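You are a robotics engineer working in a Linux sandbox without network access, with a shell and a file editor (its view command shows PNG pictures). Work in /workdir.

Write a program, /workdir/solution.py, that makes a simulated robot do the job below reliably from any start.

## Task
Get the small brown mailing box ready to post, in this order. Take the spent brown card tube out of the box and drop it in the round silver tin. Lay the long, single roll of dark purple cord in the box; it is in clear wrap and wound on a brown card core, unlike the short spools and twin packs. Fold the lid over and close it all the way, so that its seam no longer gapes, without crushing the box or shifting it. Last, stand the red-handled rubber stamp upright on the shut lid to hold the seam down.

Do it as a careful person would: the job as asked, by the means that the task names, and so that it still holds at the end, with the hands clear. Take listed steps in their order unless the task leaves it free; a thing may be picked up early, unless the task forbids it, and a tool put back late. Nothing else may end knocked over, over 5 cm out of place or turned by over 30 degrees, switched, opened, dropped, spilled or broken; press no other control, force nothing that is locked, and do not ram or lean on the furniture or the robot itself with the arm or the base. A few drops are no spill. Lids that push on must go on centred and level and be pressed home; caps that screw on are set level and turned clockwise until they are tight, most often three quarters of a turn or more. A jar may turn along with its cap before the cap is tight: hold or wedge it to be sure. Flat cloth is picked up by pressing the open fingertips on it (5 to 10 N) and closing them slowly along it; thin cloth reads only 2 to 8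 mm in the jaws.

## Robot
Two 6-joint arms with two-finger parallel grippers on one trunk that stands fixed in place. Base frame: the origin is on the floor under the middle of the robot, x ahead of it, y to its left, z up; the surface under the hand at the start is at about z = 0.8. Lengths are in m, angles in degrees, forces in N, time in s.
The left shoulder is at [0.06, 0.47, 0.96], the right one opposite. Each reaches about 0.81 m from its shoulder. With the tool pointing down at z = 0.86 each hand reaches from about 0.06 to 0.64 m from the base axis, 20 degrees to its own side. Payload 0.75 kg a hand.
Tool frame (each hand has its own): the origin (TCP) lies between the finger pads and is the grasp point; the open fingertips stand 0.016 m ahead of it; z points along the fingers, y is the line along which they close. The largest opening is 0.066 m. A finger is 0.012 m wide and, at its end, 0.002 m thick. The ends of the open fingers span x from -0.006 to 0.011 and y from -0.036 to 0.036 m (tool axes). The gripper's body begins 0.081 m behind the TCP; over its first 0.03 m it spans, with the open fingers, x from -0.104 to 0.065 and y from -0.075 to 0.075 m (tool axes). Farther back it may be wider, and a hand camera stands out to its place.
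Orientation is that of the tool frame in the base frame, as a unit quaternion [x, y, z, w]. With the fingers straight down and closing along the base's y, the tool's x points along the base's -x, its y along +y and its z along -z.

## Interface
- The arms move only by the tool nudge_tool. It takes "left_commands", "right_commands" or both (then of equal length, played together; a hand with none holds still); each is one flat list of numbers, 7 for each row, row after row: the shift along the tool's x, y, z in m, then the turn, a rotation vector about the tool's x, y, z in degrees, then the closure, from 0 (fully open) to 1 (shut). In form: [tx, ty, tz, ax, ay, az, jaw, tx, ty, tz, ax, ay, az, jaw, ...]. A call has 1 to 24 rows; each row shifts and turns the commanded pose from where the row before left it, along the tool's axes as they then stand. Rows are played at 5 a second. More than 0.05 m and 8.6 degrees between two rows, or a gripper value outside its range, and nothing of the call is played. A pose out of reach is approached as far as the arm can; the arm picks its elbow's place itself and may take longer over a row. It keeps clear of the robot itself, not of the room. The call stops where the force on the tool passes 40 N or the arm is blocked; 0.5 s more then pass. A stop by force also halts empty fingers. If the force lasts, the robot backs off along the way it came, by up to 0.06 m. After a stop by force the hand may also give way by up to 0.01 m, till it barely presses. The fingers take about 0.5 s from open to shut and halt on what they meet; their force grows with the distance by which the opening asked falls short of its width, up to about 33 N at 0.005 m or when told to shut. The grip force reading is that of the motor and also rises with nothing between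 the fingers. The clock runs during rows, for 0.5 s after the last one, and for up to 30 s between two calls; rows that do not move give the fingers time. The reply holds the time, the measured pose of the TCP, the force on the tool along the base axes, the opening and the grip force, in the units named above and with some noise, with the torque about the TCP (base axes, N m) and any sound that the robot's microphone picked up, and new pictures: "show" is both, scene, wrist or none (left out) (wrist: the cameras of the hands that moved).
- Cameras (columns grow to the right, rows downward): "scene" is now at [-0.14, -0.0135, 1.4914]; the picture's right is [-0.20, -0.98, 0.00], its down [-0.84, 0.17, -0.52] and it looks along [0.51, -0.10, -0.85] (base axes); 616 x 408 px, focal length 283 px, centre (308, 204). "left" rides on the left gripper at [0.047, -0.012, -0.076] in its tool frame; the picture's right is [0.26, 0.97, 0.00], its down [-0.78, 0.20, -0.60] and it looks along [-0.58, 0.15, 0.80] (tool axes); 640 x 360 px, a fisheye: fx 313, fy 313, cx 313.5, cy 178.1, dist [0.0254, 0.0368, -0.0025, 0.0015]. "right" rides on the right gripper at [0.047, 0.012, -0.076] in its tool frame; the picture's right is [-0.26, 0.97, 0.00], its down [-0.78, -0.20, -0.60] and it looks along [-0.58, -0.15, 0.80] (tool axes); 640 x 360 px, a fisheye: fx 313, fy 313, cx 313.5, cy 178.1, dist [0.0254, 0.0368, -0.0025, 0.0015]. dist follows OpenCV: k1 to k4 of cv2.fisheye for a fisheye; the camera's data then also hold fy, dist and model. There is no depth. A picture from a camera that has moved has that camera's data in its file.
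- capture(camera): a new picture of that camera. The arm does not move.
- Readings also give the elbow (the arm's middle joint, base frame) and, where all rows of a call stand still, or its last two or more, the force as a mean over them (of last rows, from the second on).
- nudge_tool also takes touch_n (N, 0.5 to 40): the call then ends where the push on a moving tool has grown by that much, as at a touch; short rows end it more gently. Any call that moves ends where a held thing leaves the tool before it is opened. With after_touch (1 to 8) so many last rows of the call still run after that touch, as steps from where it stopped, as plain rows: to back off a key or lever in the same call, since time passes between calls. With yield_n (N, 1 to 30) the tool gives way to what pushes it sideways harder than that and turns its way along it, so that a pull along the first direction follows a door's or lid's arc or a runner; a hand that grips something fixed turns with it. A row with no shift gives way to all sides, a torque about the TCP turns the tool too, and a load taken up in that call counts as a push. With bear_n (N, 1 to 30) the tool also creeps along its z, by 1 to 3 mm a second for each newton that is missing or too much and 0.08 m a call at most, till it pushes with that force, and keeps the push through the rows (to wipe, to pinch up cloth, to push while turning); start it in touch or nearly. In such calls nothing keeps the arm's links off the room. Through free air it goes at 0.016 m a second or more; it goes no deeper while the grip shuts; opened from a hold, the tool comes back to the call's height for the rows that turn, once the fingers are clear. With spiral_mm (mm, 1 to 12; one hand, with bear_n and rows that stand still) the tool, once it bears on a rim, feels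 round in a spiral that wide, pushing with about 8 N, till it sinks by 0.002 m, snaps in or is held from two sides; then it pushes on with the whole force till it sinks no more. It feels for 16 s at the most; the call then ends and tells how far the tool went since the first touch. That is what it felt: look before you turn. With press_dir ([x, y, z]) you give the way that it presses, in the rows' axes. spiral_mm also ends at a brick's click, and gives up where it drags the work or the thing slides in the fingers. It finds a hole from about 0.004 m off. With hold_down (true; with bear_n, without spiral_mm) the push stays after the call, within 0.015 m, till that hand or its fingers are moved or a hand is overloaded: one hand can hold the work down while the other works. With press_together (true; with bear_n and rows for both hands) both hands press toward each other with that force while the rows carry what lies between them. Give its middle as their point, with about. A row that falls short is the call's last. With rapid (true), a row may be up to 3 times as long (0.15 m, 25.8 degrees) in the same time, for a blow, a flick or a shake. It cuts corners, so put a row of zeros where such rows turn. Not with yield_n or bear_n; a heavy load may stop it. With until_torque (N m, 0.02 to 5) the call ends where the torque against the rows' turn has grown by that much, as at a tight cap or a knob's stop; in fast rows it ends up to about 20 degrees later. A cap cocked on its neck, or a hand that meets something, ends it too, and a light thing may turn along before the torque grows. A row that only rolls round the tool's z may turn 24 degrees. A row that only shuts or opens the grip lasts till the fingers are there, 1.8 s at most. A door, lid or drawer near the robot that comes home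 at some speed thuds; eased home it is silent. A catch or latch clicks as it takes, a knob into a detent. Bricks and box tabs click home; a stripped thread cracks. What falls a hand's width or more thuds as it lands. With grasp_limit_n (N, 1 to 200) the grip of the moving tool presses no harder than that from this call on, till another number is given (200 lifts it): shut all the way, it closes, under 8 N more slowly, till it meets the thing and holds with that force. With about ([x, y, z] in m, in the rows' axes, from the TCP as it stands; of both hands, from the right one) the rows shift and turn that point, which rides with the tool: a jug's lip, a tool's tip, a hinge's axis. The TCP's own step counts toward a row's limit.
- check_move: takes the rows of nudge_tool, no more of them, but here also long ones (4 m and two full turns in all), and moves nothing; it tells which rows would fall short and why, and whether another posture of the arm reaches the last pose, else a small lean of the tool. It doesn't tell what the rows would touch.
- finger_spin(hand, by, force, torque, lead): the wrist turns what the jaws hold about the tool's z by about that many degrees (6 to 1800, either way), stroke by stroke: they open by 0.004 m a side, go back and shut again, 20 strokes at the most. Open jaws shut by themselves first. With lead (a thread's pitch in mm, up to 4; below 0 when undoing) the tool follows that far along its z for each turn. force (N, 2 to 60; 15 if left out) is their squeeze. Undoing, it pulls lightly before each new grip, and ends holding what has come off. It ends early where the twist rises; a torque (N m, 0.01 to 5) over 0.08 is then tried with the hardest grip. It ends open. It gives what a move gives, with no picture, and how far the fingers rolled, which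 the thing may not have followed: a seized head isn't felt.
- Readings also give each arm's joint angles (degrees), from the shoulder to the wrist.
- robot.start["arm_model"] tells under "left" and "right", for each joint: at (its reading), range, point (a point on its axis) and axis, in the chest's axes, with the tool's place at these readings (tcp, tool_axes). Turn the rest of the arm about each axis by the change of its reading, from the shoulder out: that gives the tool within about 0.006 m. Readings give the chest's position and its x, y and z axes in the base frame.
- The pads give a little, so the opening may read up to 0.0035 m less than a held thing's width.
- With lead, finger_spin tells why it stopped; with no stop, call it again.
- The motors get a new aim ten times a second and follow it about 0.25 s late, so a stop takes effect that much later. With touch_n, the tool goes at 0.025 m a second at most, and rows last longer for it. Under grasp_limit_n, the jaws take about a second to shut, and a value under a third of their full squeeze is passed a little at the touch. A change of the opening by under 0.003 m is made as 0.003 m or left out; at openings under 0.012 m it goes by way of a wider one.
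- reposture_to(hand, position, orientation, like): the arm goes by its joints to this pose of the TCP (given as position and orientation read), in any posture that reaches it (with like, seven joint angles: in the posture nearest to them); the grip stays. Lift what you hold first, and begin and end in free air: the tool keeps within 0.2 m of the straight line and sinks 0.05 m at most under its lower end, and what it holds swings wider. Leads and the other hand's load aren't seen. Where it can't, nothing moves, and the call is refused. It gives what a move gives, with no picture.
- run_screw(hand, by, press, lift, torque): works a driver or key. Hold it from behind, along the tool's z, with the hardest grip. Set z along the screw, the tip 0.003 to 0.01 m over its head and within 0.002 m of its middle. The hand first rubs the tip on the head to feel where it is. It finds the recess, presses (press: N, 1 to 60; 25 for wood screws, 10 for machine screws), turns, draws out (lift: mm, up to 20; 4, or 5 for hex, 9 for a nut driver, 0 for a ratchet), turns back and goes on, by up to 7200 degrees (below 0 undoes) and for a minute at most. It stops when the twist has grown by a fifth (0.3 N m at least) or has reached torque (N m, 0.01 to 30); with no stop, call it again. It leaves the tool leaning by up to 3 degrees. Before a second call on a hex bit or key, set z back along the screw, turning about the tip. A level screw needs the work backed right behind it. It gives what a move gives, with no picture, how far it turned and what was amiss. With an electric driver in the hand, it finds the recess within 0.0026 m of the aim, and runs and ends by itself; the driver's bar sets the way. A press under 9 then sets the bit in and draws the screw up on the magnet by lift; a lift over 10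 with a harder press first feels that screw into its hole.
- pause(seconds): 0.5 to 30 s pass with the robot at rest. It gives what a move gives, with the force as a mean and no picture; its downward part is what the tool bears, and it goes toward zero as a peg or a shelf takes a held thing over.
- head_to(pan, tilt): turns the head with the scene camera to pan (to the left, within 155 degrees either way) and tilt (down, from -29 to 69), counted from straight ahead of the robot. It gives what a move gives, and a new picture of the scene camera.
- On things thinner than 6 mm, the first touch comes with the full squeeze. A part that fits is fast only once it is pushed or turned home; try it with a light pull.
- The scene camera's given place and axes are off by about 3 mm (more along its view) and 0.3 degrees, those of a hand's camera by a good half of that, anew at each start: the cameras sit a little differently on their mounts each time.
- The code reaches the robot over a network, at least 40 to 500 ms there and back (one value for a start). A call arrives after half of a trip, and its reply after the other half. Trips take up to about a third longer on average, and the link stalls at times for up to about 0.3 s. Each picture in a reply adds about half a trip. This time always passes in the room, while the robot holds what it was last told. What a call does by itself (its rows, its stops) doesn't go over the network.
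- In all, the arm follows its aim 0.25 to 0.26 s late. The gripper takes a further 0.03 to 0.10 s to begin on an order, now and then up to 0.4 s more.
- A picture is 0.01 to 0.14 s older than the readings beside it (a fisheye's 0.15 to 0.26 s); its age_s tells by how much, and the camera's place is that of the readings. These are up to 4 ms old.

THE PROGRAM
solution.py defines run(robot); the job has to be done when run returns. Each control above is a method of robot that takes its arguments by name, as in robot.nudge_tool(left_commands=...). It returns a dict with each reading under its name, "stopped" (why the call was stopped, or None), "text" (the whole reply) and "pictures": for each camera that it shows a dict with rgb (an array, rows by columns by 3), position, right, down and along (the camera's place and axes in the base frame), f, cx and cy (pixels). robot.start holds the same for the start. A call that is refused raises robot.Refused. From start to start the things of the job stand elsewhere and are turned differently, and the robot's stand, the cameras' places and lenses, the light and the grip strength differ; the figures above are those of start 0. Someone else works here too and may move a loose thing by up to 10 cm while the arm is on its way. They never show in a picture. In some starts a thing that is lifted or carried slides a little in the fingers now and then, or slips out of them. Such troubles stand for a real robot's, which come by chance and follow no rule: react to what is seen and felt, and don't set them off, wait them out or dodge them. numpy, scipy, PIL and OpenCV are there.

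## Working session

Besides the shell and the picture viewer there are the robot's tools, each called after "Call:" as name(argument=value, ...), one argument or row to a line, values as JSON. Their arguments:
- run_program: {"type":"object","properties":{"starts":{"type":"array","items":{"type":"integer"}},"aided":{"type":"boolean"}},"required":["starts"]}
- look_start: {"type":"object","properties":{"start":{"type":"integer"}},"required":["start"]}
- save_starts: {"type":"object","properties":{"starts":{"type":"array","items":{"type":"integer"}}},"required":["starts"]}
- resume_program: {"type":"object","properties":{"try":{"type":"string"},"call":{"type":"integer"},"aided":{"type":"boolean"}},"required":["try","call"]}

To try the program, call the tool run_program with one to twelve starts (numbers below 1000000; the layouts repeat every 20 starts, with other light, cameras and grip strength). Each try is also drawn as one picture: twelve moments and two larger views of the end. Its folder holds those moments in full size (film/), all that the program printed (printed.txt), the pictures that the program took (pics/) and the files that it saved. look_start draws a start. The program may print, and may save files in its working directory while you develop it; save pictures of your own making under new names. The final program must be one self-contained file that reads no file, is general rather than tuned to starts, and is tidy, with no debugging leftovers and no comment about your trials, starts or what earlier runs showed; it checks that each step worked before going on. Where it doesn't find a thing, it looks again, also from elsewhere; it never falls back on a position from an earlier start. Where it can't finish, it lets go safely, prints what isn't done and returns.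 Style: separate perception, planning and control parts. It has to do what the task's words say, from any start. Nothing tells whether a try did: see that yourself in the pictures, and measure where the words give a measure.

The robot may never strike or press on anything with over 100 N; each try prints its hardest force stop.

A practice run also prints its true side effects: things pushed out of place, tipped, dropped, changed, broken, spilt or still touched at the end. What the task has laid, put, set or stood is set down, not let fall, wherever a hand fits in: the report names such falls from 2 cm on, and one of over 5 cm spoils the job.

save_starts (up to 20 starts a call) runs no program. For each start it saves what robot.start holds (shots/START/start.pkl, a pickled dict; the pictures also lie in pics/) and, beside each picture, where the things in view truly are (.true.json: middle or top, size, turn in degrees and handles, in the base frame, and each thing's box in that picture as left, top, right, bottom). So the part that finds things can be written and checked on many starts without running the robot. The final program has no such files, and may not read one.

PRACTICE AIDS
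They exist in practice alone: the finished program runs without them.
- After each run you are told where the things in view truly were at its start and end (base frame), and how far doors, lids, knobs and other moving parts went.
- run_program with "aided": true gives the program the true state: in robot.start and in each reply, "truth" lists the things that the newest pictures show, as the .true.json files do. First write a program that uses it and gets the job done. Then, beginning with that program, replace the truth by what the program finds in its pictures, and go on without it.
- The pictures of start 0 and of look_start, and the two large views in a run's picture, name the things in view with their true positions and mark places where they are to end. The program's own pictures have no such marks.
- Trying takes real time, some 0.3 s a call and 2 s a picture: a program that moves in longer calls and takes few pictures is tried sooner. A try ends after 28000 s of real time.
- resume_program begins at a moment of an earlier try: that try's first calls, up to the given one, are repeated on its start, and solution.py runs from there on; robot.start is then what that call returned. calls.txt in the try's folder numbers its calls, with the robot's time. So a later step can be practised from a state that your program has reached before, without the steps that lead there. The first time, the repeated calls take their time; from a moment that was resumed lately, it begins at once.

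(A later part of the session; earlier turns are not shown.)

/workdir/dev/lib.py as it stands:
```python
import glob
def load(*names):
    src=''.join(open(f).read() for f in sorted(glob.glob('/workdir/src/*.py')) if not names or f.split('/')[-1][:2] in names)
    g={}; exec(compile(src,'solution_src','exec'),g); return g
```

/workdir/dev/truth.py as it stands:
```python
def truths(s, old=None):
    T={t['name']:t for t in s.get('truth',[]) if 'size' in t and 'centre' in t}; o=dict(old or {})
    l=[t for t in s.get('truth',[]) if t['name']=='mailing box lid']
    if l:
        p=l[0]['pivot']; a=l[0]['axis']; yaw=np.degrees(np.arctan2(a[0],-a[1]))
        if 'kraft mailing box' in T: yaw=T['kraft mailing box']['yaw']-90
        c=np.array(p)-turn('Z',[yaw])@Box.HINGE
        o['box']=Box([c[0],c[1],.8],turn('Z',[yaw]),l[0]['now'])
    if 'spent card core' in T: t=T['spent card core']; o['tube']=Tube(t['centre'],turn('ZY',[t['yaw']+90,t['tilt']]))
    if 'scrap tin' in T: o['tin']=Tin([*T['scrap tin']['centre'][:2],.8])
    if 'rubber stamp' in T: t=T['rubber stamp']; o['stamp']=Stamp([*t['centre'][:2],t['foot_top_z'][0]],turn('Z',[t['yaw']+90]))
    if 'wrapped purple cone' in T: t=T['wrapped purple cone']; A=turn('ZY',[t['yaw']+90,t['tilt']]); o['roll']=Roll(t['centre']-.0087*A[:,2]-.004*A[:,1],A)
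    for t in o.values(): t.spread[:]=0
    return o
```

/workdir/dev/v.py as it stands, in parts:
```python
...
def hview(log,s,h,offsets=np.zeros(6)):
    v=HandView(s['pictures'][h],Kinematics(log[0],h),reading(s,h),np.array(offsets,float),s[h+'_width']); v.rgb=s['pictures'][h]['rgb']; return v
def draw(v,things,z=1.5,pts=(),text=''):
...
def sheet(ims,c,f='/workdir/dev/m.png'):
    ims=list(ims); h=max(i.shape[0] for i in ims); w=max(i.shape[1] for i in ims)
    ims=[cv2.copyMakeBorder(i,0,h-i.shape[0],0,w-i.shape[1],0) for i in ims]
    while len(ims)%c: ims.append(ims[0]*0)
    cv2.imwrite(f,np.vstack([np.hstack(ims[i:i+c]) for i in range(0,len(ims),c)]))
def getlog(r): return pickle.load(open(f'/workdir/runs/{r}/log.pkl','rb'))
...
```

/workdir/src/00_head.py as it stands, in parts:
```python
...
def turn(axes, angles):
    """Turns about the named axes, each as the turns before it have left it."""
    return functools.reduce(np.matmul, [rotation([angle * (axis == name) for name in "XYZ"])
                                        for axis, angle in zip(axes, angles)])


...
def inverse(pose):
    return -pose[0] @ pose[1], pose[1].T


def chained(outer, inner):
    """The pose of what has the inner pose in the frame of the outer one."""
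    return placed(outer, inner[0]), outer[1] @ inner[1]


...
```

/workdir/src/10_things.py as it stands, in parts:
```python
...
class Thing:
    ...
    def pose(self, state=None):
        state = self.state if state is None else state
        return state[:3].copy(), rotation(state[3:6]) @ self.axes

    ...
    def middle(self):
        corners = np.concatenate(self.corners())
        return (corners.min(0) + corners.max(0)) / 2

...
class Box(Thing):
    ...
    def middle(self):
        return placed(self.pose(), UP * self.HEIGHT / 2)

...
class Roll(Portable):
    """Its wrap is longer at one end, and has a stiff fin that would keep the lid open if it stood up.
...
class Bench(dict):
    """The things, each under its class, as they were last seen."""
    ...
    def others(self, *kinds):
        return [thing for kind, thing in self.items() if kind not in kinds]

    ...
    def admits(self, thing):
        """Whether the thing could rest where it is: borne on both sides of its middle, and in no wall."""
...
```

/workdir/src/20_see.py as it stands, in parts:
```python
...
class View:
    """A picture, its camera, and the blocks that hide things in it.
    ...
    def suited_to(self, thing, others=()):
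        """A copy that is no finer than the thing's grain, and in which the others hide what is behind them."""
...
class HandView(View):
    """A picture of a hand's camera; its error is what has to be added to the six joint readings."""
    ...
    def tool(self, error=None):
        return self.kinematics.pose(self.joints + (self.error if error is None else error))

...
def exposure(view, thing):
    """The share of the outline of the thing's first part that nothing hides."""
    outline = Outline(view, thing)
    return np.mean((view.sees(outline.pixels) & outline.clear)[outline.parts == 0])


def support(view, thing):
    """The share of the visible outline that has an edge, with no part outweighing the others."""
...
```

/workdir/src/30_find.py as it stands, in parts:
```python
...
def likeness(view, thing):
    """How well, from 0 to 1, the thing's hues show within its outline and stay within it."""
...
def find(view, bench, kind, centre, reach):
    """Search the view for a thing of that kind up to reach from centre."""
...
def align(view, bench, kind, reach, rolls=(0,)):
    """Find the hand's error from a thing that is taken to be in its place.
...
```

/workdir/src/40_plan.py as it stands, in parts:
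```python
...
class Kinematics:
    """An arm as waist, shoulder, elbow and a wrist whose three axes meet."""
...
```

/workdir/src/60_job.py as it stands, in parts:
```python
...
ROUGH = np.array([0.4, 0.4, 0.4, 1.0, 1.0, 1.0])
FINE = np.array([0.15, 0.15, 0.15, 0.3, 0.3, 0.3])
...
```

View /workdir/dev/m.png

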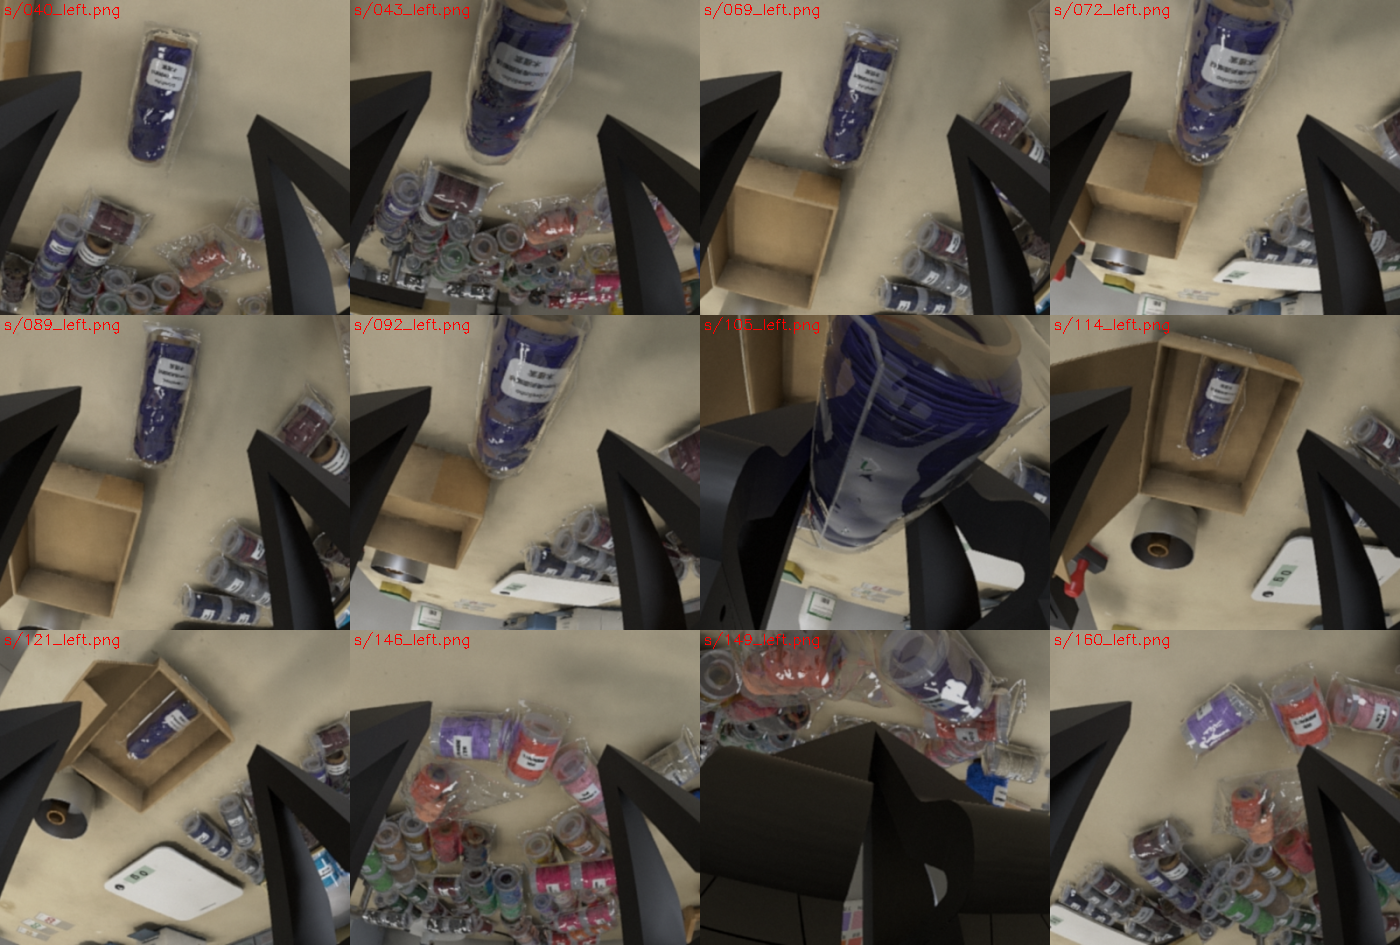

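```bash
cd /workdir; bash dev/mk.sh; cat dev/trace.py dev/rec.py; cat dev/c.sh dev/o.sh; cat src/20_see.py
```

```text
1838 solution.py


def _trace():
    import time
    def fmt(x):
        if isinstance(x, Sighting): return 'S(%.2f %s)' % (x.rating, fmt(x.thing))
        if isinstance(x, Transfer): return 'T(%.1f %s %s -> %s %s)' % (x.cost, x.arm and x.arm.side, fmt(x.grasp), fmt(x.release), fmt(x.goal.landmark))
        if isinstance(x, Box): return 'Box%s yaw %.1f lid %.1f' % (x.state[:2].round(4), rotation_vector(x.pose()[1])[2], x.angle)
        if isinstance(x, Thing): return '%s%s z%s' % (type(x).__name__ + ('' if x.__class__ is not Roll else '^' if x.flat else '?'), x.pose()[0].round(4), x.pose()[1][:, 2].round(2))
        if isinstance(x, type): return x.__name__
        if isinstance(x, Arm): return x.side
        if isinstance(x, np.ndarray) and x.shape == (3, 3):
            a = Rotation.from_matrix(x @ np.diag([-1., 1, -1])).as_euler('ZYX', degrees=True); return '<%d,%d,%d>' % tuple(np.round(a * [1, -1, 1]))
        if isinstance(x, np.ndarray): return str(x.round(3))
        if isinstance(x, Goal): return ''
        if isinstance(x, tuple): return '(' + ' '.join(fmt(y) for y in x) + ')'
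        if isinstance(x, (float, np.floating)): return '%.3f' % x
        return str(x) if isinstance(x, (bool, np.bool_, int, str, type(None))) else ''
    def wrap(owner, name, args=True):
        f = owner[name] if isinstance(owner, dict) else getattr(owner, name)
        def g(*a, **k):
            if name == 'find': before = ([(k.__name__, x.state.copy(), x.axes) for k, x in a[1].items()], a[2].__name__, a[3], a[4], a[0].error.copy(), a[0].spread)
            t = time.process_time(); r = f(*a, **k); extra = ''
            if name in ('find', 'align') and r.error is not None and isinstance(a[0], HandView): extra = ' d%s e%s' % (((a[0].tool(r.error)[0] - a[0].tool()[0]) * 1e3).round(0), r.error.round(1))
            if name in ('find', 'align', 'find_in_hand'): REC.log[-1].setdefault('seen', []).append((name, r.rating, r.thing and (type(r.thing).__name__, r.thing.state, r.thing.axes), r.error))
            if name == 'find': REC.log[-1].setdefault('finds', []).append(before)
            if isinstance(a[0], Arm) and not isinstance(owner, dict): extra = ' at %s w%.3f F%s s%s' % (a[0].pose()[0].round(4), a[0].width(), np.round(a[0].reply[a[0].side + '_force']), a[0].sag.round(1))
            print(' %3d %s %s => %s%s %.0fs' % (len(REC.log) - 1, name, ' '.join(filter(None, map(fmt, a))) if args else '', fmt(r), extra, time.process_time() - t)); return r
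        if isinstance(owner, dict): owner[name] = g
        else: setattr(owner, name, g)
    for n in ('find', 'align'): wrap(globals(), n, False)
    for n in ('find_in_hand', 'read_label'): wrap(globals(), n)
    for n in ('plan_move', 'plan_lift', 'plan_nudge'): wrap(globals(), n, False)
    for n in ('settle', 'bear_down', 'grip', 'rise', 'feel_floor', 'go'): wrap(Arm, n)
    for n in ('travel', 'pick', 'put', 'lower', 'note_slip', 'has_moved', 'put_aside', 'set_down', 'nudge', 'tip_over'): wrap(Job, n)
    play = Arm.play
    def p(self, rows, **o):
        n = len(REC.log)
        try: return play(self, rows, **o)
        finally:
            s = REC.log[n]; snd = [l for l in s['text'].splitlines() if 'sound' in l.lower() or 'hear' in l.lower()]
            if s['stopped'] or snd: print('! %d %s %s' % (n, s['stopped'], snd))
    Arm.play = p
_trace()


class _Recorder:
    def __init__(self, robot):
        self._r = robot; self.start = robot.start; self.Refused = robot.Refused; self.log = []
        self._add('start', {}, robot.start)
    def _add(self, name, kw, s):
        d = {k: v for k, v in s.items() if k not in ('pictures',)}
        d['pictures'] = {c: dict(p) for c, p in s.get('pictures', {}).items()}
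        d['call'] = (name, kw); self.log.append(d)
    def __getattr__(self, name):
        f = getattr(self._r, name)
        def g(**kw):
            assert len(self.log) < 330, 'too many calls'
            s = f(**kw); self._add(name, kw, s); return s
        return g
_run = run
def run(robot):
    import pickle, traceback
    np.set_printoptions(suppress=True, linewidth=200)
    r = _Recorder(robot); globals()['REC'] = r
    import io, contextlib
    buf = io.StringIO(); tb = None
    with contextlib.redirect_stdout(buf):
        try: _run(r)
        except Exception: tb = traceback.format_exc()
    open('out.txt', 'w').write(buf.getvalue() + (tb or ''))
    print('\n'.join(l[:200] for l in buf.getvalue().splitlines() if not l.startswith(('left', 'right', ' ', '#')))[-900:])
    if tb: print(tb[-500:])
    pickle.dump(r.log, open('log.pkl', 'wb'))
#!/bin/bash
SKIP='go|travel|settle|rise|bear_down|feel_floor|find_in_hand|has_moved|grip \w+ 0.0[3-6][0-9]|note_slip|put_aside' bash /workdir/dev/o.sh "$@" | grep -v "find => S(.* Tin" | sed -E 's/ e\[[^]]*\]//; s/ [0-9]+s$//; s/ F\[.*//; s/; the commanded.*//; s/ d\[-?0 -?0 -?0\]//; s/pick (.) Roll .*\) /pick \1 /'
#!/bin/bash
# o.sh run [from [to]] : compact trace
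awk -v a=${2:-0} -v b=${3:-9999} '{n=($1=="!")?$2:$1} (n+0>=a && n+0<=b) || n !~ /^[0-9]+$/' /workdir/runs/$1/out.txt | grep -v -E "^ *[0-9]+ (${SKIP:-go|grip . 0.066|XX}) " | sed -E 's/ +/ /g; s/=> None //; s/ 0s$//; s/\[ /[/g; s/ \]/]/g; s/([^0-9])0\.([0-9])/\1.\2/g; s/\. / /g; s/\.\]/]/g; s/left/L/g; s/right/R/g' | cut -c1-170
# ======================================================================== perception

BLADE = np.array([[x, y, z] for x, thick, z in ((-0.002, 0.002, 0.017), (0.007, 0.002, 0.017),
                                                (-0.012, 0.022, -0.06), (0.023, 0.022, -0.04)) for y in (0, thick)])
ROOT = cuboid((-0.006, 0.028), (0, 0.023), (-0.08, -0.046))


def finger_points(width):
    """Points all over each convex piece of the two fingers, in the tool frame."""
    return [(edge_points(corners, 5) + [0, width / 2, 0]) * [1, sign, 1]
            for corners in (BLADE, ROOT) for sign in (1, -1)]


def screened(eye, points, blocks):
    """Whether one of the blocks stands between the eye and each point."""
    hidden = np.zeros(len(points), bool)
    for pose, low, high in blocks:
        start, rays = placed(inverse(pose), eye), (points - eye) @ pose[1] + 1e-12
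        near, far = (low - start) / rays, (high - start) / rays
        enter, leave = np.minimum(near, far).max(1), np.maximum(near, far).min(1)
        hidden |= (0 < enter) & (enter < leave) & (enter < 0.98)
    return hidden


class View:
    """A picture, its camera, and the blocks that hide things in it.

    error (a rotation vector and a shift) has to be added to the camera's given pose; spread
    tells how far off each of its numbers may be.
    """

    def __init__(self, picture):
        self.colour = cv2.GaussianBlur(picture["rgb"].astype(np.float32), (0, 0), 0.7)
        self.logs = np.log(self.colour + 8)
        self.axes = Rotation.from_matrix(np.array([picture[k] for k in ("right", "down", "along")]).T).as_matrix()
        self.position = np.array(picture["position"], float)
        self.focal, self.centre = picture["f"], np.array([picture["cx"], picture["cy"]]) - 0.5
        self.fisheye = picture.get("dist")
        self.error, self.spread, self.screens = np.zeros(6), np.zeros(6), []
        self.open = np.zeros(self.logs.shape[:2], np.uint8)
        self.open[3:-3, 3:-3] = 1

    def camera(self, error=None):
        error = self.error if error is None else error
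        return self.position + error[3:], rotation(error[:3]) @ self.axes

    def doubts(self, error):
        """What speaks against an error beyond its spread, as residuals."""
        return []

    def project(self, points, error=None):
        position, axes = self.camera(error)
        local = (points - position) @ axes
        if self.fisheye is None:
            return self.centre + self.focal * local[..., :2] / np.maximum(local[..., 2:], 1e-3)
        radius = np.linalg.norm(local[..., :2], axis=-1, keepdims=True) + 1e-12
        angle = np.arctan2(radius, local[..., 2:])
        bend = 1 + sum(k * np.minimum(angle, 1.5) ** (2 * i + 2) for i, k in enumerate(self.fisheye))
        return self.centre + self.focal * angle * bend * local[..., :2] / radius

    def suited_to(self, thing, others=()):
        """A copy that is no finer than the thing's grain, and in which the others hide what is behind them."""
        view = copy.copy(self)
        view.screens = [block for other in others for block in other.blocks()]
        scale = np.linalg.norm(thing.middle() - self.camera()[0]) / max(self.focal * thing.GRAIN, 1e-9)
        if scale < 1:
            colour, unhidden = (cv2.resize(image.astype(np.float32), None, None, scale, scale, cv2.INTER_AREA)
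                                for image in (self.colour, self.open))
            view.colour, view.open = cv2.GaussianBlur(colour, (0, 0), 0.7), np.uint8(unhidden > 0.99)
            view.logs = np.log(view.colour + 8)
            view.focal, view.centre = self.focal * scale, (self.centre + 0.5) * scale - 0.5
        return view

    def pixels_per_metre(self, point):
        return self.focal / np.linalg.norm(point - self.camera()[0])

    def hull(self, points):
        return cv2.convexHull(np.round(self.project(points)).clip(-5000, 5000).astype(np.int32))

    def hide(self, points, margin):
        """Leave out the part of the picture that a convex body covers."""
        cv2.fillConvexPoly(self.open, self.hull(points), 0)
        cv2.polylines(self.open, [self.hull(points)], True, 0, 2 * margin)

    @staticmethod
    def sample(image, pixels):
        """The image's values at an array of pixel places."""
        count = pixels.size // 2
        rows = np.resize(pixels.astype(np.float32), (count // 256 + 1, 256, 2))
        values = cv2.remap(image, rows, None, cv2.INTER_LINEAR, borderMode=cv2.BORDER_REPLICATE)
        return values.reshape(-1, *image.shape[2:])[:count].reshape(pixels.shape[:-1] + image.shape[2:])

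    def sees(self, pixels):
        return self.sample(self.open, pixels) > 0


class HandView(View):
    """A picture of a hand's camera; its error is what has to be added to the six joint readings."""

    def __init__(self, picture, kinematics, reading, offsets, width):
        super().__init__(picture)
        self.picture, self.kinematics, self.joints = picture, kinematics, kinematics.joints(reading)
        self.mount = chained(inverse(reading), (self.position, self.axes))
        self.error, self.height = offsets.copy(), reading[0][2]
        for points in finger_points(width):
            self.hide(placed(self.tool(), points), 9)

    def tool(self, error=None):
        return self.kinematics.pose(self.joints + (self.error if error is None else error))

    def camera(self, error=None):
        return chained(self.tool(error), self.mount)

    def doubts(self, error):
        """A picture tells the hand's height poorly, while its reading is nearly right."""
        return [(self.tool(error)[0][2] - self.height) / 0.002]

    def from_tool(self):
        """The same picture, with the tool's frame in place of the base frame."""
        view = View(self.picture)
        (view.position, view.axes), view.open = self.mount, self.open
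        return view


class Outline:
    """Points along a thing's outline in a view, each tied to two corners of its shape."""

    def __init__(self, view, thing, spacing=3.0):
        self.thing = thing
        eye, axes = view.camera()
        corners = thing.corners()
        ahead = unit(unit(np.concatenate(corners) - eye).mean(0))
        across = unit(np.cross(ahead, axes[:, 1]))
        frame = np.array([across, np.cross(ahead, across), ahead]).T

        def flatten(points):
            local = (points - eye) @ frame
            return (local[:, :2] / np.maximum(local[:, 2:], 1e-3) * view.focal).astype(np.float32)

        flats = [flatten(points) for points in corners]
        hulls = [cv2.convexHull(flat, returnPoints=False).ravel() for flat in flats]
        pieces, offset = [], 0
        for index, (part, points, hull) in enumerate(zip(thing.PARTS, corners, hulls)):
            a, b = hull, np.roll(hull, -1)
            pixels = view.project(points).clip(-1000, 2000)
            ends = np.r_[0, np.cumsum(np.linalg.norm(pixels[b] - pixels[a], axis=1) + 1e-6)]
            count = int(ends[-1] / spacing) + 3
            places = (np.arange(count) + 0.5) * ends[-1] / count
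            edge = np.searchsorted(ends, places) - 1
            a, b, along = a[edge], b[edge], (places - ends[edge]) / np.diff(ends)[edge]
            outward = unit(flats[index][b] - flats[index][a])[:, ::-1] * [1, -1]
            flat = flatten(points[a] + along[:, None] * (points[b] - points[a])) + 2 * outward
            shown = np.full(count, part.faces is None or thing.pose()[1] @ part.faces @ ahead < -0.25)
            for other in part.hidden_by:
                ring = flats[other][hulls[other]]
                shown &= [cv2.pointPolygonTest(ring, point, False) < 0 for point in flat.tolist()]
            pieces.append((offset + a[shown], offset + b[shown], along[shown, None], np.full(shown.sum(), index)))
            offset += len(points)
        self.first, self.second, self.share, self.parts = map(np.concatenate, zip(*pieces))
        self.tones = np.array([part.tone for part in thing.PARTS], np.float32)[self.parts]
        points = self.points()
        self.pixels, self.clear = view.project(points), ~screened(eye, points, view.screens)
        self.normals = unit(view.project(self.points(slide=0.01)) - self.pixels)[:, ::-1] * [1, -1]

    def points(self, state=None, slide=0.0):
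        corners = np.concatenate(self.thing.corners(state))
        return corners[self.first] + (self.share + slide) * (corners[self.second] - corners[self.first])

    def scores(self, view, shifts, gap):
        """The mean fall of the tone across the outline, for each shift of it in the picture."""
        pixels = self.pixels + shifts[:, None]
        inner, outer = pixels - gap * self.normals, pixels + gap * self.normals
        falls = np.einsum("snc,nc->sn", view.sample(view.logs, inner) - view.sample(view.logs, outer), self.tones)
        return (np.clip(falls, -0.3, 1) * (view.sees(inner) & view.sees(outer) & self.clear)).mean(1)

    def find_edges(self, view, reach):
        """For each point: how far out along its normal the picture has the edge, and how clearly."""
        offsets = np.arange(-reach - 3, reach + 3.01, 0.5)
        pixels = self.pixels[:, None] + offsets[:, None] * self.normals[:, None]
        tone = np.einsum("nkc,nc->nk", view.sample(view.logs, pixels), self.tones)
        shown = view.sees(pixels) & self.clear[:, None]
        falls = ((tone[:, :-6] - tone[:, 6:]) * (shown[:, :-6] & shown[:, 6:]))[:, 3:-3]
        best = (np.sqrt(falls.clip(0)) * np.exp(-0.5 * (offsets[6:-6] / (reach + 1)) ** 2)).argmax(1)
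        rows = np.arange(len(best))[:, None]
        colour = view.sample(view.colour, pixels)[rows, best[:, None] + np.arange(2, 11)]
        slopes = np.einsum("nkc,nc->nk", np.diff(colour, axis=1), colour[:, -1] - colour[:, 0]).clip(0) ** 2
        middle = (slopes * np.arange(-1.75, 2, 0.5)).sum(1) / (slopes.sum(1) + 1e-9)
        return offsets[best + 6] + middle, falls[rows[:, 0], best].clip(0, 1)


def softened(gaps, softness):
    """Residuals whose squares add up to the Cauchy loss, so that stray edges count for little."""
    return np.sign(gaps) * softness * np.sqrt(np.log1p((gaps / softness) ** 2))


class Fit:
    """Moves a thing and a view's camera, each within its spread, till outline and picture agree."""

    def __init__(self, view, thing):
        self.view, self.thing = view, thing
        self.priors = np.r_[view.error, thing.state]

    def adjust(self, outline, targets, weights, softness):
        spreads = np.r_[self.view.spread, self.thing.spread]
        free = spreads > 0

        def unpack(numbers):
            values = self.priors.copy()
            values[free] += numbers * spreads[free]
            return values[:6], values[6:]

        def misfit(numbers):
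            error, state = unpack(numbers)
            gaps = ((self.view.project(outline.points(state), error) - targets) * outline.normals).sum(1)
            return np.r_[weights * softened(gaps, softness), numbers, self.view.doubts(error)]

        now = (np.r_[self.view.error, self.thing.state] - self.priors)[free] / spreads[free]
        self.view.error, self.thing.state = unpack(least_squares(misfit, now, max_nfev=12).x)

    def slide(self, reach):
        """Slide the whole outline, by up to reach at the thing, to where the picture shows it best."""
        outline = Outline(self.view, self.thing, 5.0)
        reach *= self.view.pixels_per_metre(self.thing.middle())
        step = max(1.0, reach / 12)
        shifts = grid(reach, step)
        targets = outline.pixels + shifts[outline.scores(self.view, shifts, 1 + step).argmax()]
        self.adjust(outline, targets, 0.3 * self.view.sees(targets), 10.0)

    def refine(self):
        """Pull the outline to the edges within an ever smaller reach; returns its support."""
        widest = np.clip(0.007 * self.view.pixels_per_metre(self.thing.middle()), 3, 10)
        for reach in np.round(np.geomspace(widest, 2, 5)):
            outline = Outline(self.view, self.thing)
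            offsets, clearness = outline.find_edges(self.view, reach)
            weights = 2.5 * clearness * (clearness > 0.15) / np.sqrt(max(clearness.sum(), 20) / 20)
            self.adjust(outline, outline.pixels + offsets[:, None] * outline.normals, weights, reach / 4)
        return support(self.view, self.thing)


def exposure(view, thing):
    """The share of the outline of the thing's first part that nothing hides."""
    outline = Outline(view, thing)
    return np.mean((view.sees(outline.pixels) & outline.clear)[outline.parts == 0])


def support(view, thing):
    """The share of the visible outline that has an edge, with no part outweighing the others."""
    outline = Outline(view, thing)
    shown = view.sees(outline.pixels) & outline.clear
    slack = np.clip(0.0008 * view.pixels_per_metre(thing.middle()), 1.5, 3)
    offsets, clearness = outline.find_edges(view, int(slack) + 1)
    counts = np.bincount(outline.parts)[outline.parts]
    weights = np.minimum(1, 0.25 * len(counts) / counts)
    met = (clearness > 0.25) & (abs(offsets) < slack) & shown
    return weights @ met / max(weights @ shown, 0.35 * weights.sum())
```

Call:
run_program(
  starts=[311],
  aided=false,
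)

```text
start 311: the program ran to its end; ended at 416 s after 181 calls; force stops 0; side effects: none; picture: runs/067_start311/film.png
truly, at the start (base frame, m): spent card core middle [0.39, 0.0, 0.825], turned -90.0 degrees; scrap tin top [0.374, -0.141, 0.804], turned 151.0 degrees; wrapped purple cone middle [0.444, 0.176, 0.815], turned -90.0 degrees; mailing box top [0.39, 0.0, 0.804], turned 90.0 degrees; mailing box lid middle [0.318, 0.0, 0.901], turned to 110.0 degrees (shut 0.0, open 115.0); rubber stamp middle [0.259, -0.251, 0.839], turned -40.0 degrees; mailing box top top [0.314, 0.0, 0.905], turned 90.0 degrees; kraft mailing box middle [0.39, 0.0, 0.821], turned 90.0 degrees; scrap tin middle [0.374, -0.141, 0.825], turned 151.0 degrees; whale-fall blue cord spool middle [0.603, 0.089, 0.922], turned -90.0 degrees; prussian blue cord spool middle [0.603, 0.118, 0.922], turned -90.0 degrees; jade blue cord spool middle [0.603, 0.059, 0.922], turned -90.0 degrees; iceland blue cord spool middle [0.603, 0.148, 0.922], turned -90.0 degrees; kraft sample tray middle [0.62, 0.08, 0.944], turned -90.0 degrees; moonlight blue cord spool middle [0.632, 0.088, 0.956], turned -90.0 degrees; wave blue cord spool middle [0.632, 0.118, 0.956], turned -90.0 degrees
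truly, at the end (base frame, m): spent card core middle [0.372, -0.145, 0.825], turned -169.0 degrees; scrap tin top [0.374, -0.141, 0.804], turned 151.0 degrees; mailing box top [0.398, 0.0, 0.804], turned 89.0 degrees; mailing box lid middle [0.407, 0.0, 0.842], turned to -0.0 degrees (shut 0.0, open 115.0); rubber stamp middle [0.419, 0.004, 0.883], turned -41.0 degrees; mailing box top top [0.413, 0.0, 0.844], turned 89.0 degrees; sponge middle [0.32, -0.6, 0.816]; spray bottle trigger middle [0.388, -0.807, 1.025], turned to -0.0 degrees (shut 0.0, open 20.0); empty bobbin middle [0.535, 0.545, 0.822], turned 110.0 degrees; empty bobbin middle [0.525, 0.59, 0.822], turned 70.0 degrees; scrap tin middle [0.374, -0.141, 0.825], turned 151.0 degrees; wrapped ivory spool middle [0.554, 0.444, 0.814], turned 46.0 degrees; wrapped coral spool middle [0.538, 0.336, 0.814], turned 72.0 degrees; red cord sample sachet middle [0.55, -0.565, 0.801], turned -86.0 degrees; wrapped lilac spool middle [0.527, 0.292, 0.814], turned 174.0 degrees; blue cord cone middle [0.605, 0.5, 0.862], turned -90.0 degrees
truly, parts that move: mailing box lid turns from 0 (shut) to 115 (open) degrees: 110 at the start, -0 to 112.6 on the way, -0 at the end; bench scale tare button slides from 0 (shut) to 2 (open) mm: -0 at the start, -0 to -0 on the way, -0 at the end; spray bottle trigger turns from 0 (shut) to 20 (open) degrees: -0 at the start, -0 to -0 on the way, -0 at the end
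The box is ready to post.
```

```bash
cd /workdir; bash dev/c.sh 067_start311 28 150; cat runs/066_start311/pics/114_left.json; echo; cat src/50_control.py
```

```text
 31 align => S(.68 Tin[.3782 -.1501 .8] z[0 0 1]) d[1 0 2]
 31 find => S(.82 Tube[.376 -.1536 .8251] z[-.01 -0 1])
 35 find => S(.86 Box[.3936 -.0077] yaw -.1 lid 112.4)
 35 align => S(.82 Box[.3941 -.0074] yaw .6 lid 110.9) d[2 -4 1]
 37 find => S(.71 Roll?[.4361 .1617 .8148] z[1 .04 -0])
 37 read_label Roll?[.4361 .1617 .8148] z[1 .04 -0] => Roll^[.4361 .1617 .8148] z[-1 -.04 0]
 37 plan_move => T(11.6 L ([.434 .164 .82] <2,18,0>) -> ([.391 .005 .828] <-88,18,-8>) Box)
 40 align => S(.90 Roll^[.4362 .1615 .8148] z[-1 -.03 0]) d[-0 4 2]
 44 grip L 0 28.000 at [.4356 .1619 .8183] w.043
 45 pick L 0 => True
 53 put L <-88,18,-8> => False
 53 put L <-88,18,-8> => False
 53 put L <-88,18,-8> => False
 53 put L <-88,18,-8> => False
 53 put L <-88,18,-8> => False
 61 set_down L
 62 find => S(.85 Box[.3936 -.0077] yaw -.0 lid 112.4)
 66 find => S(.86 Roll^[.4327 .1505 .8149] z[-.19 .98 0])
 66 read_label Roll^[.4327 .1505 .8149] z[-.19 .98 0] => Roll^[.4327 .1505 .8149] z[-.19 .98 0]
 66 plan_move => T(11.5 L ([.435 .152 .82] <-79,18,0>) -> ([.391 .005 .828] <-88,18,-8>) Box)
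 68 align => S(.85 Roll^[.4325 .1506 .8149] z[-.2 .98 0]) d[3 -1 1]
 72 grip L 0 28.000 at [.4389 .1503 .8189] w.041
 74 pick L 0 => True
 74 put L <-88,18,-8> => False
 74 put L <-79,19,0> => False
 74 put L <-79,19,0> => False
 74 put L <-79,19,0> => False
 74 put L <-79,19,0> => False
 78 set_down L
 79 find => S(.85 Box[.3936 -.0077] yaw -.0 lid 112.4)
 83 find => S(.84 Roll^[.4325 .147 .8149] z[-.25 .97 0])
 83 read_label Roll^[.4325 .147 .8149] z[-.25 .97 0] => Roll^[.4325 .147 .8149] z[-.25 .97 0]
 83 plan_move => T(11.3 L ([.434 .149 .82] <-76,18,0>) -> ([.391 .005 .828] <-88,18,-8>) Box)
 85 align => S(.77 Roll^[.4327 .1462 .8149] z[-.24 .97 0]) d[0 9 0]
 85 pick L 0 => False
 86 find => S(.85 Box[.3936 -.0076] yaw .0 lid 112.4)
 89 find => S(.89 Roll^[.4325 .1463 .8147] z[-.24 .97 0])
 89 read_label Roll^[.4325 .1463 .8147] z[-.24 .97 0] => Roll^[.4325 .1463 .8147] z[-.24 .97 0]
 89 plan_move => T(11.3 L ([.434 .148 .819] <-76,18,0>) -> ([.391 .005 .828] <-88,18,-8>) Box)
 91 align => S(.93 Roll^[.4325 .1462 .8147] z[-.24 .97 0]) d[2 -0 2]
 96 grip L 0 28.000 at [.4386 .148 .8184] w.043
 97 pick L 1 => True
 102 put L <-88,18,-8> => False
 102 put L <-87,19,-8> => False
 102 put L <-87,19,-8> => False
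 102 put L <-87,19,-8> => False
 102 put L <-87,19,-8> => False
 111 set_down L
 112 find => S(.92 Box[.3936 -.0076] yaw .0 lid 112.3)
 116 find => S(.42 Roll^[.2652 .1393 .8152] z[.98 .2 -0])
 118 find => S(.94 Roll^[.3076 .1284 .8151] z[-.28 .96 0])
 120 find => S(.92 Roll^[.3041 .1235 .8149] z[-.29 .96 0])
 120 read_label Roll^[.3041 .1235 .8149] z[-.29 .96 0] => Roll?[.3041 .1235 .8149] z[.29 -.96 -0]
 120 plan_move => T(16.7 L ([.303 .127 .823] <107,-22,0>) -> ([.395 -.004 .83] <93,-22,8>) Box)
 123 align => S(1.00 Roll?[.3042 .1233 .8149] z[.29 -.96 -0]) d[-0 1 0]
 129 grip L 0 28.000 at [.3073 .1209 .8166] w.042
 130 pick L 0 => True
 140 align => S(.51 Box[.394 -.0076] yaw .6 lid 109.7) d[3 3 1]
 144 lower L ([.396 -.011 .826] <93,-23,8>) => True
 146 put L <93,-22,8> => True
 150 align => S(.83 Box[.3941 -.0076] yaw .3 lid 112.4) d[-4 -0 2]
 150 find => S(.85 Roll?[.3992 -.0087 .819] z[.07 1 0])
 150 read_label Roll?[.3992 -.0087 .819] z[.07 1 0] => Roll?[.3992 -.0087 .819] z[-.07 -1 -0]
The box is ready to post.
{"position": [0.3738, 0.1089, 1.0259], "right": [0.9642, 0.2648, 0.011], "down": [0.2044, -0.7696, 0.6048], "along": [0.1687, -0.5809, -0.7963], "f": 313.0, "cx": 313.5, "cy": 178.1, "fy": 313.0, "dist": [0.0254, 0.0368, -0.0025, 0.0015], "model": "fisheye", "age_s": 0.211}
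# ======================================================================== control


class Slipped(Exception):
    """The load has left the fingers."""


class Arm:
    """One arm, moved by the true pose of its tool; load is what it holds, in the tool frame.

    Each joint has to be led by its PLAY in the way that it moves; sag is what it falls short by
    beyond that, and offsets are what the pictures show its reading to be off by.
    """

    PLAY = np.array([0.15, 0.4, 0.48, 0.22, 0.25, 0.2])
    OPEN = 0.066

    def __init__(self, robot, side):
        self.robot, self.side, self.reply = robot, side, robot.start
        self.load, self.taken_at = None, 0.0      # and the opening at which the fingers met it
        self.kinematics = Kinematics(robot.start, side)
        self.offsets, self.sag, self.way = np.zeros(6), np.zeros(6), np.zeros(6)
        self.aim = self.kinematics.joints(self.reading())
        self.jaw = float(np.clip(1 - self.width() / self.OPEN, 0, 1))
        self.home = np.array([0.22, np.copysign(0.45, self.kinematics.shoulder[1]), 1.05]), attitude(0)

    def width(self):
        return self.reply[f"{self.side}_width"]

    def reading(self):
        return (np.array(self.reply[f"{self.side}_position"]),
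                Rotation.from_quat(self.reply[f"{self.side}_orientation"]).as_matrix())

    def joints(self):
        return self.kinematics.joints(self.reading()) + self.offsets

    def pose(self):
        return self.kinematics.pose(self.joints())

    def placed_load(self):
        """The load in the base frame."""
        return self.load.at(*chained(self.pose(), self.load.pose()))

    def holds(self, thing):
        return thing.WIDTHS[0] < self.width() < thing.WIDTHS[1]

    def twisted(self):
        """Whether a roll that was taken lying flat has turned in the fingers, so that its pose is unknown."""
        return isinstance(self.load, Roll) and self.load.flat and self.width() < self.taken_at - 0.0025

    def lead(self, pose):
        """How far the aim has to be ahead of the joints; the shoulder's load and friction grow with the reach."""
        reach = np.linalg.norm((backed(pose, self.kinematics.hand)[0] - self.kinematics.shoulder)[:2])
        return self.sag + self.PLAY * self.way + np.eye(6)[1] * (0.9 - reach * (3.2 - 1.6 * self.way[1]))

    def sinking_way(self):
        """The way in which each joint moves as the tool sinks."""
        return np.clip((self.kinematics.joints(moved(self.pose(), -0.005 * UP)) - self.joints()) / 0.15, -1, 1)

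    def play(self, rows, **options):
        """Play one call; returns whether it ran to its end."""
        commands = {f"{self.side}_commands": np.ravel([[*row, self.jaw] for row in rows]).astype(float).tolist()}
        width = self.width()
        self.reply = self.robot.nudge_tool(**commands, **{"show": "none", **options})
        stopped = self.reply["stopped"]
        if stopped or "bear_n" in options:      # the robot has shifted the aim itself
            self.aim, self.sag = self.kinematics.joints(self.reading()), np.zeros(6)
        if "bear_n" in options and not stopped:
            self.way = self.sinking_way()
            self.aim = self.aim + self.lead(self.pose())
        if self.load and (stopped or self.width() < width - 0.001):      # the load may still be sliding
            self.reply = self.robot.pause(seconds=1.0)
        if self.load and not self.holds(self.load):
            raise Slipped
        return not stopped

    def wait(self, rows=1, **options):
        return self.play(np.zeros((rows, 6)), **options)

    def follow(self, poses, free=True):
        """Go through the poses, a row each; returns whether nothing stopped it.

        At the end of a move through free air the arm learns its sag.
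        """
        joints, aim, rows = self.joints(), self.kinematics.pose(self.aim), []
        for pose in poses:
            goal = self.kinematics.joints(pose)
            self.way = np.clip(self.way + (goal - joints) / 0.15, -1, 1)
            joints, self.aim = goal, goal - self.offsets + self.lead(pose)
            for position, axes in between(aim, self.kinematics.pose(self.aim), 0.049, 8.4):
                rows.append([*(position - aim[0]) @ aim[1], *rotation_vector(aim[1].T @ axes)])
                aim = position, axes
        if not all(self.play(rows[first:first + 24]) for first in range(0, len(rows), 24)):
            return False
        if free:
            self.sag = np.clip(self.sag + 0.7 * (joints - self.joints()), -2, 2)
        return True

    def go(self, pose, step=0.008, free=True):
        return self.follow(between(self.pose(), pose, step, 4), free)

    def distance(self, pose):
        return np.linalg.norm(self.pose()[0] - pose[0])

    def settle(self, pose, tolerance=0.002):
        """Go to the pose, and make up for what the soft joints fall short by; give up if something is in the way."""
        sag = self.sag
        for _ in range(3):
            if self.distance(pose) < tolerance:
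                break
            if not self.go(pose, 0.006) or self.distance(pose) > 0.009:
                self.sag = sag
                return False
        return True

    def feel_floor(self, floor):
        """Sink till a fingertip touches the floor, and correct the offsets by that; returns whether it did."""
        def gap():
            return self.pose()[0][2] + lowest_tip(self.pose()[1], self.width()) - floor

        self.bear_down(gap() + 0.012, 3)
        if gap() > 0.011:
            return False
        self.offsets = self.offsets + self.kinematics.joints(moved(self.pose(), -gap() * UP)) - self.joints()
        return True

    def rise(self, height, way=UP):
        return self.follow(self.kinematics.sweep(self.pose(), moved(self.pose(), height * way), 0.008))

    def bear_down(self, depth, force):
        """Take up the shoulder's play, sink by feel by little more than the depth, and press with the force."""
        if self.way[1] < self.sinking_way()[1] - 0.2:
            self.way = self.sinking_way()
            self.follow([self.pose()], free=False)
        self.wait(min(int(depth / 0.0032) + 4, 24), bear_n=force, press_dir=(-self.pose()[1][2]).tolist())

    def push(self, shift):
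        """Move slowly by the shift, with a fingertip against something."""
        self.go(moved(self.pose(), shift), 0.003, free=False)

    def grip(self, width, force=15.0):
        jaw = float(np.clip(1 - width / self.OPEN, 0, 1))
        if jaw != self.jaw:
            self.jaw = jaw
            self.wait(2, grasp_limit_n=force)

    def span(self):
        """How wide the load may be between the fingers once it rests."""
        return max(self.width(), self.load.WIDTH)

    def let_go(self):
        width, self.load = self.span() + self.load.SLACK, None
        self.grip(width)

    def look(self, spread):
        """The view of the hand's camera, in which the joints' offsets may be off by the spread."""
        self.wait(show="wrist")
        picture = self.reply["pictures"][self.side]
        view = HandView(picture, self.kinematics, self.reading(), self.offsets, self.width())
        view.spread = spread
        return view
```

```bash
cd /workdir/dev; cat > off.py <<'EOF'
from v import *
import json,glob
def picture(run,n):
    p=glob.glob(f'/workdir/runs/{run}/pics/{int(n):03d}_*.png')[0]
    d=json.load(open(p[:-4]+'.json')); d['rgb']=cv2.imread(p)[...,::-1].copy(); return d,p.split('_')[-1][:-4]
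def offview(log,run,n,offsets=np.zeros(6),width=0.066):
    d,h=picture(run,n)
    if h=='scene': v=View(d); v.rgb=d['rgb']; return v
    s=[s for s in log[1:] if h in s['pictures']][0]; mount=hview(log,s,h).mount
    b=View(d); rd=chained((b.position,b.axes),inverse(mount))
    v=HandView(d,Kinematics(log[0],h),rd,np.array(offsets,float),width); v.rgb=d['rgb']; return v
def bench_of(lst):
    b=Bench()
    for k,st,ax in lst:
        t=globals()[k](); t.state,t.axes=st.copy(),ax; b[globals()[k]]=t
    return b
EOF
cat > t1.py <<'EOF'
from off import *
log=getlog('067_start311')
lst,kind,c,reach,err,spread=log[37]['finds'][0]; b=bench_of(lst)
ims=[]
for n in (114,121):
    v=offview(log,'066_start311',n,err); v.spread=ROUGH
    s=align(v,b,Box,0.015); print('align',s.rating,(v.tool(s.error)[0]-v.tool()[0])*1e3); v.error=s.error; v.spread=FINE/3
    b[Roll]=Roll(np.array([.394,-.005,.819]),turn('ZYZ',[90,90,0]))
    s=find(v,b,Roll,b[Roll].middle(),0.13); t=s.thing
    w=v.suited_to(t,b.others(Roll)); w.error=s.error
    print(n,s.rating,t.pose()[0],t.pose()[1][:,2],'support',support(w,t),'like',likeness(w,t),'adm',b.admits(t),'exp',exposure(w,t))
    v.error=s.error; ims.append(draw(v,[t,b[Box]],3)[0:800,600:1400]); ims.append(draw(v,[],3)[0:800,600:1400])
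sheet(ims,2)
EOF
python3 t1.py
```

```text
align 0.8488780751554473 [-0.88114514  0.45492623 -0.96374809]
114 0.48633337339370064 [ 0.39031473 -0.02766127  0.81901538] [ 0.01232349  0.99992359 -0.00097627] support 0.5490196078431373 like 0.7915106117353309 adm True exp 1.0
align 0.8101411516979246 [-1.35300843  1.03918302 -0.09788161]
121 0.6197407610404808 [0.38712346 0.01600255 0.83513552] [-0.07879253  0.94641577  0.31319152] support 0.78 like 0.9985007496251874 adm True exp 1.0
```

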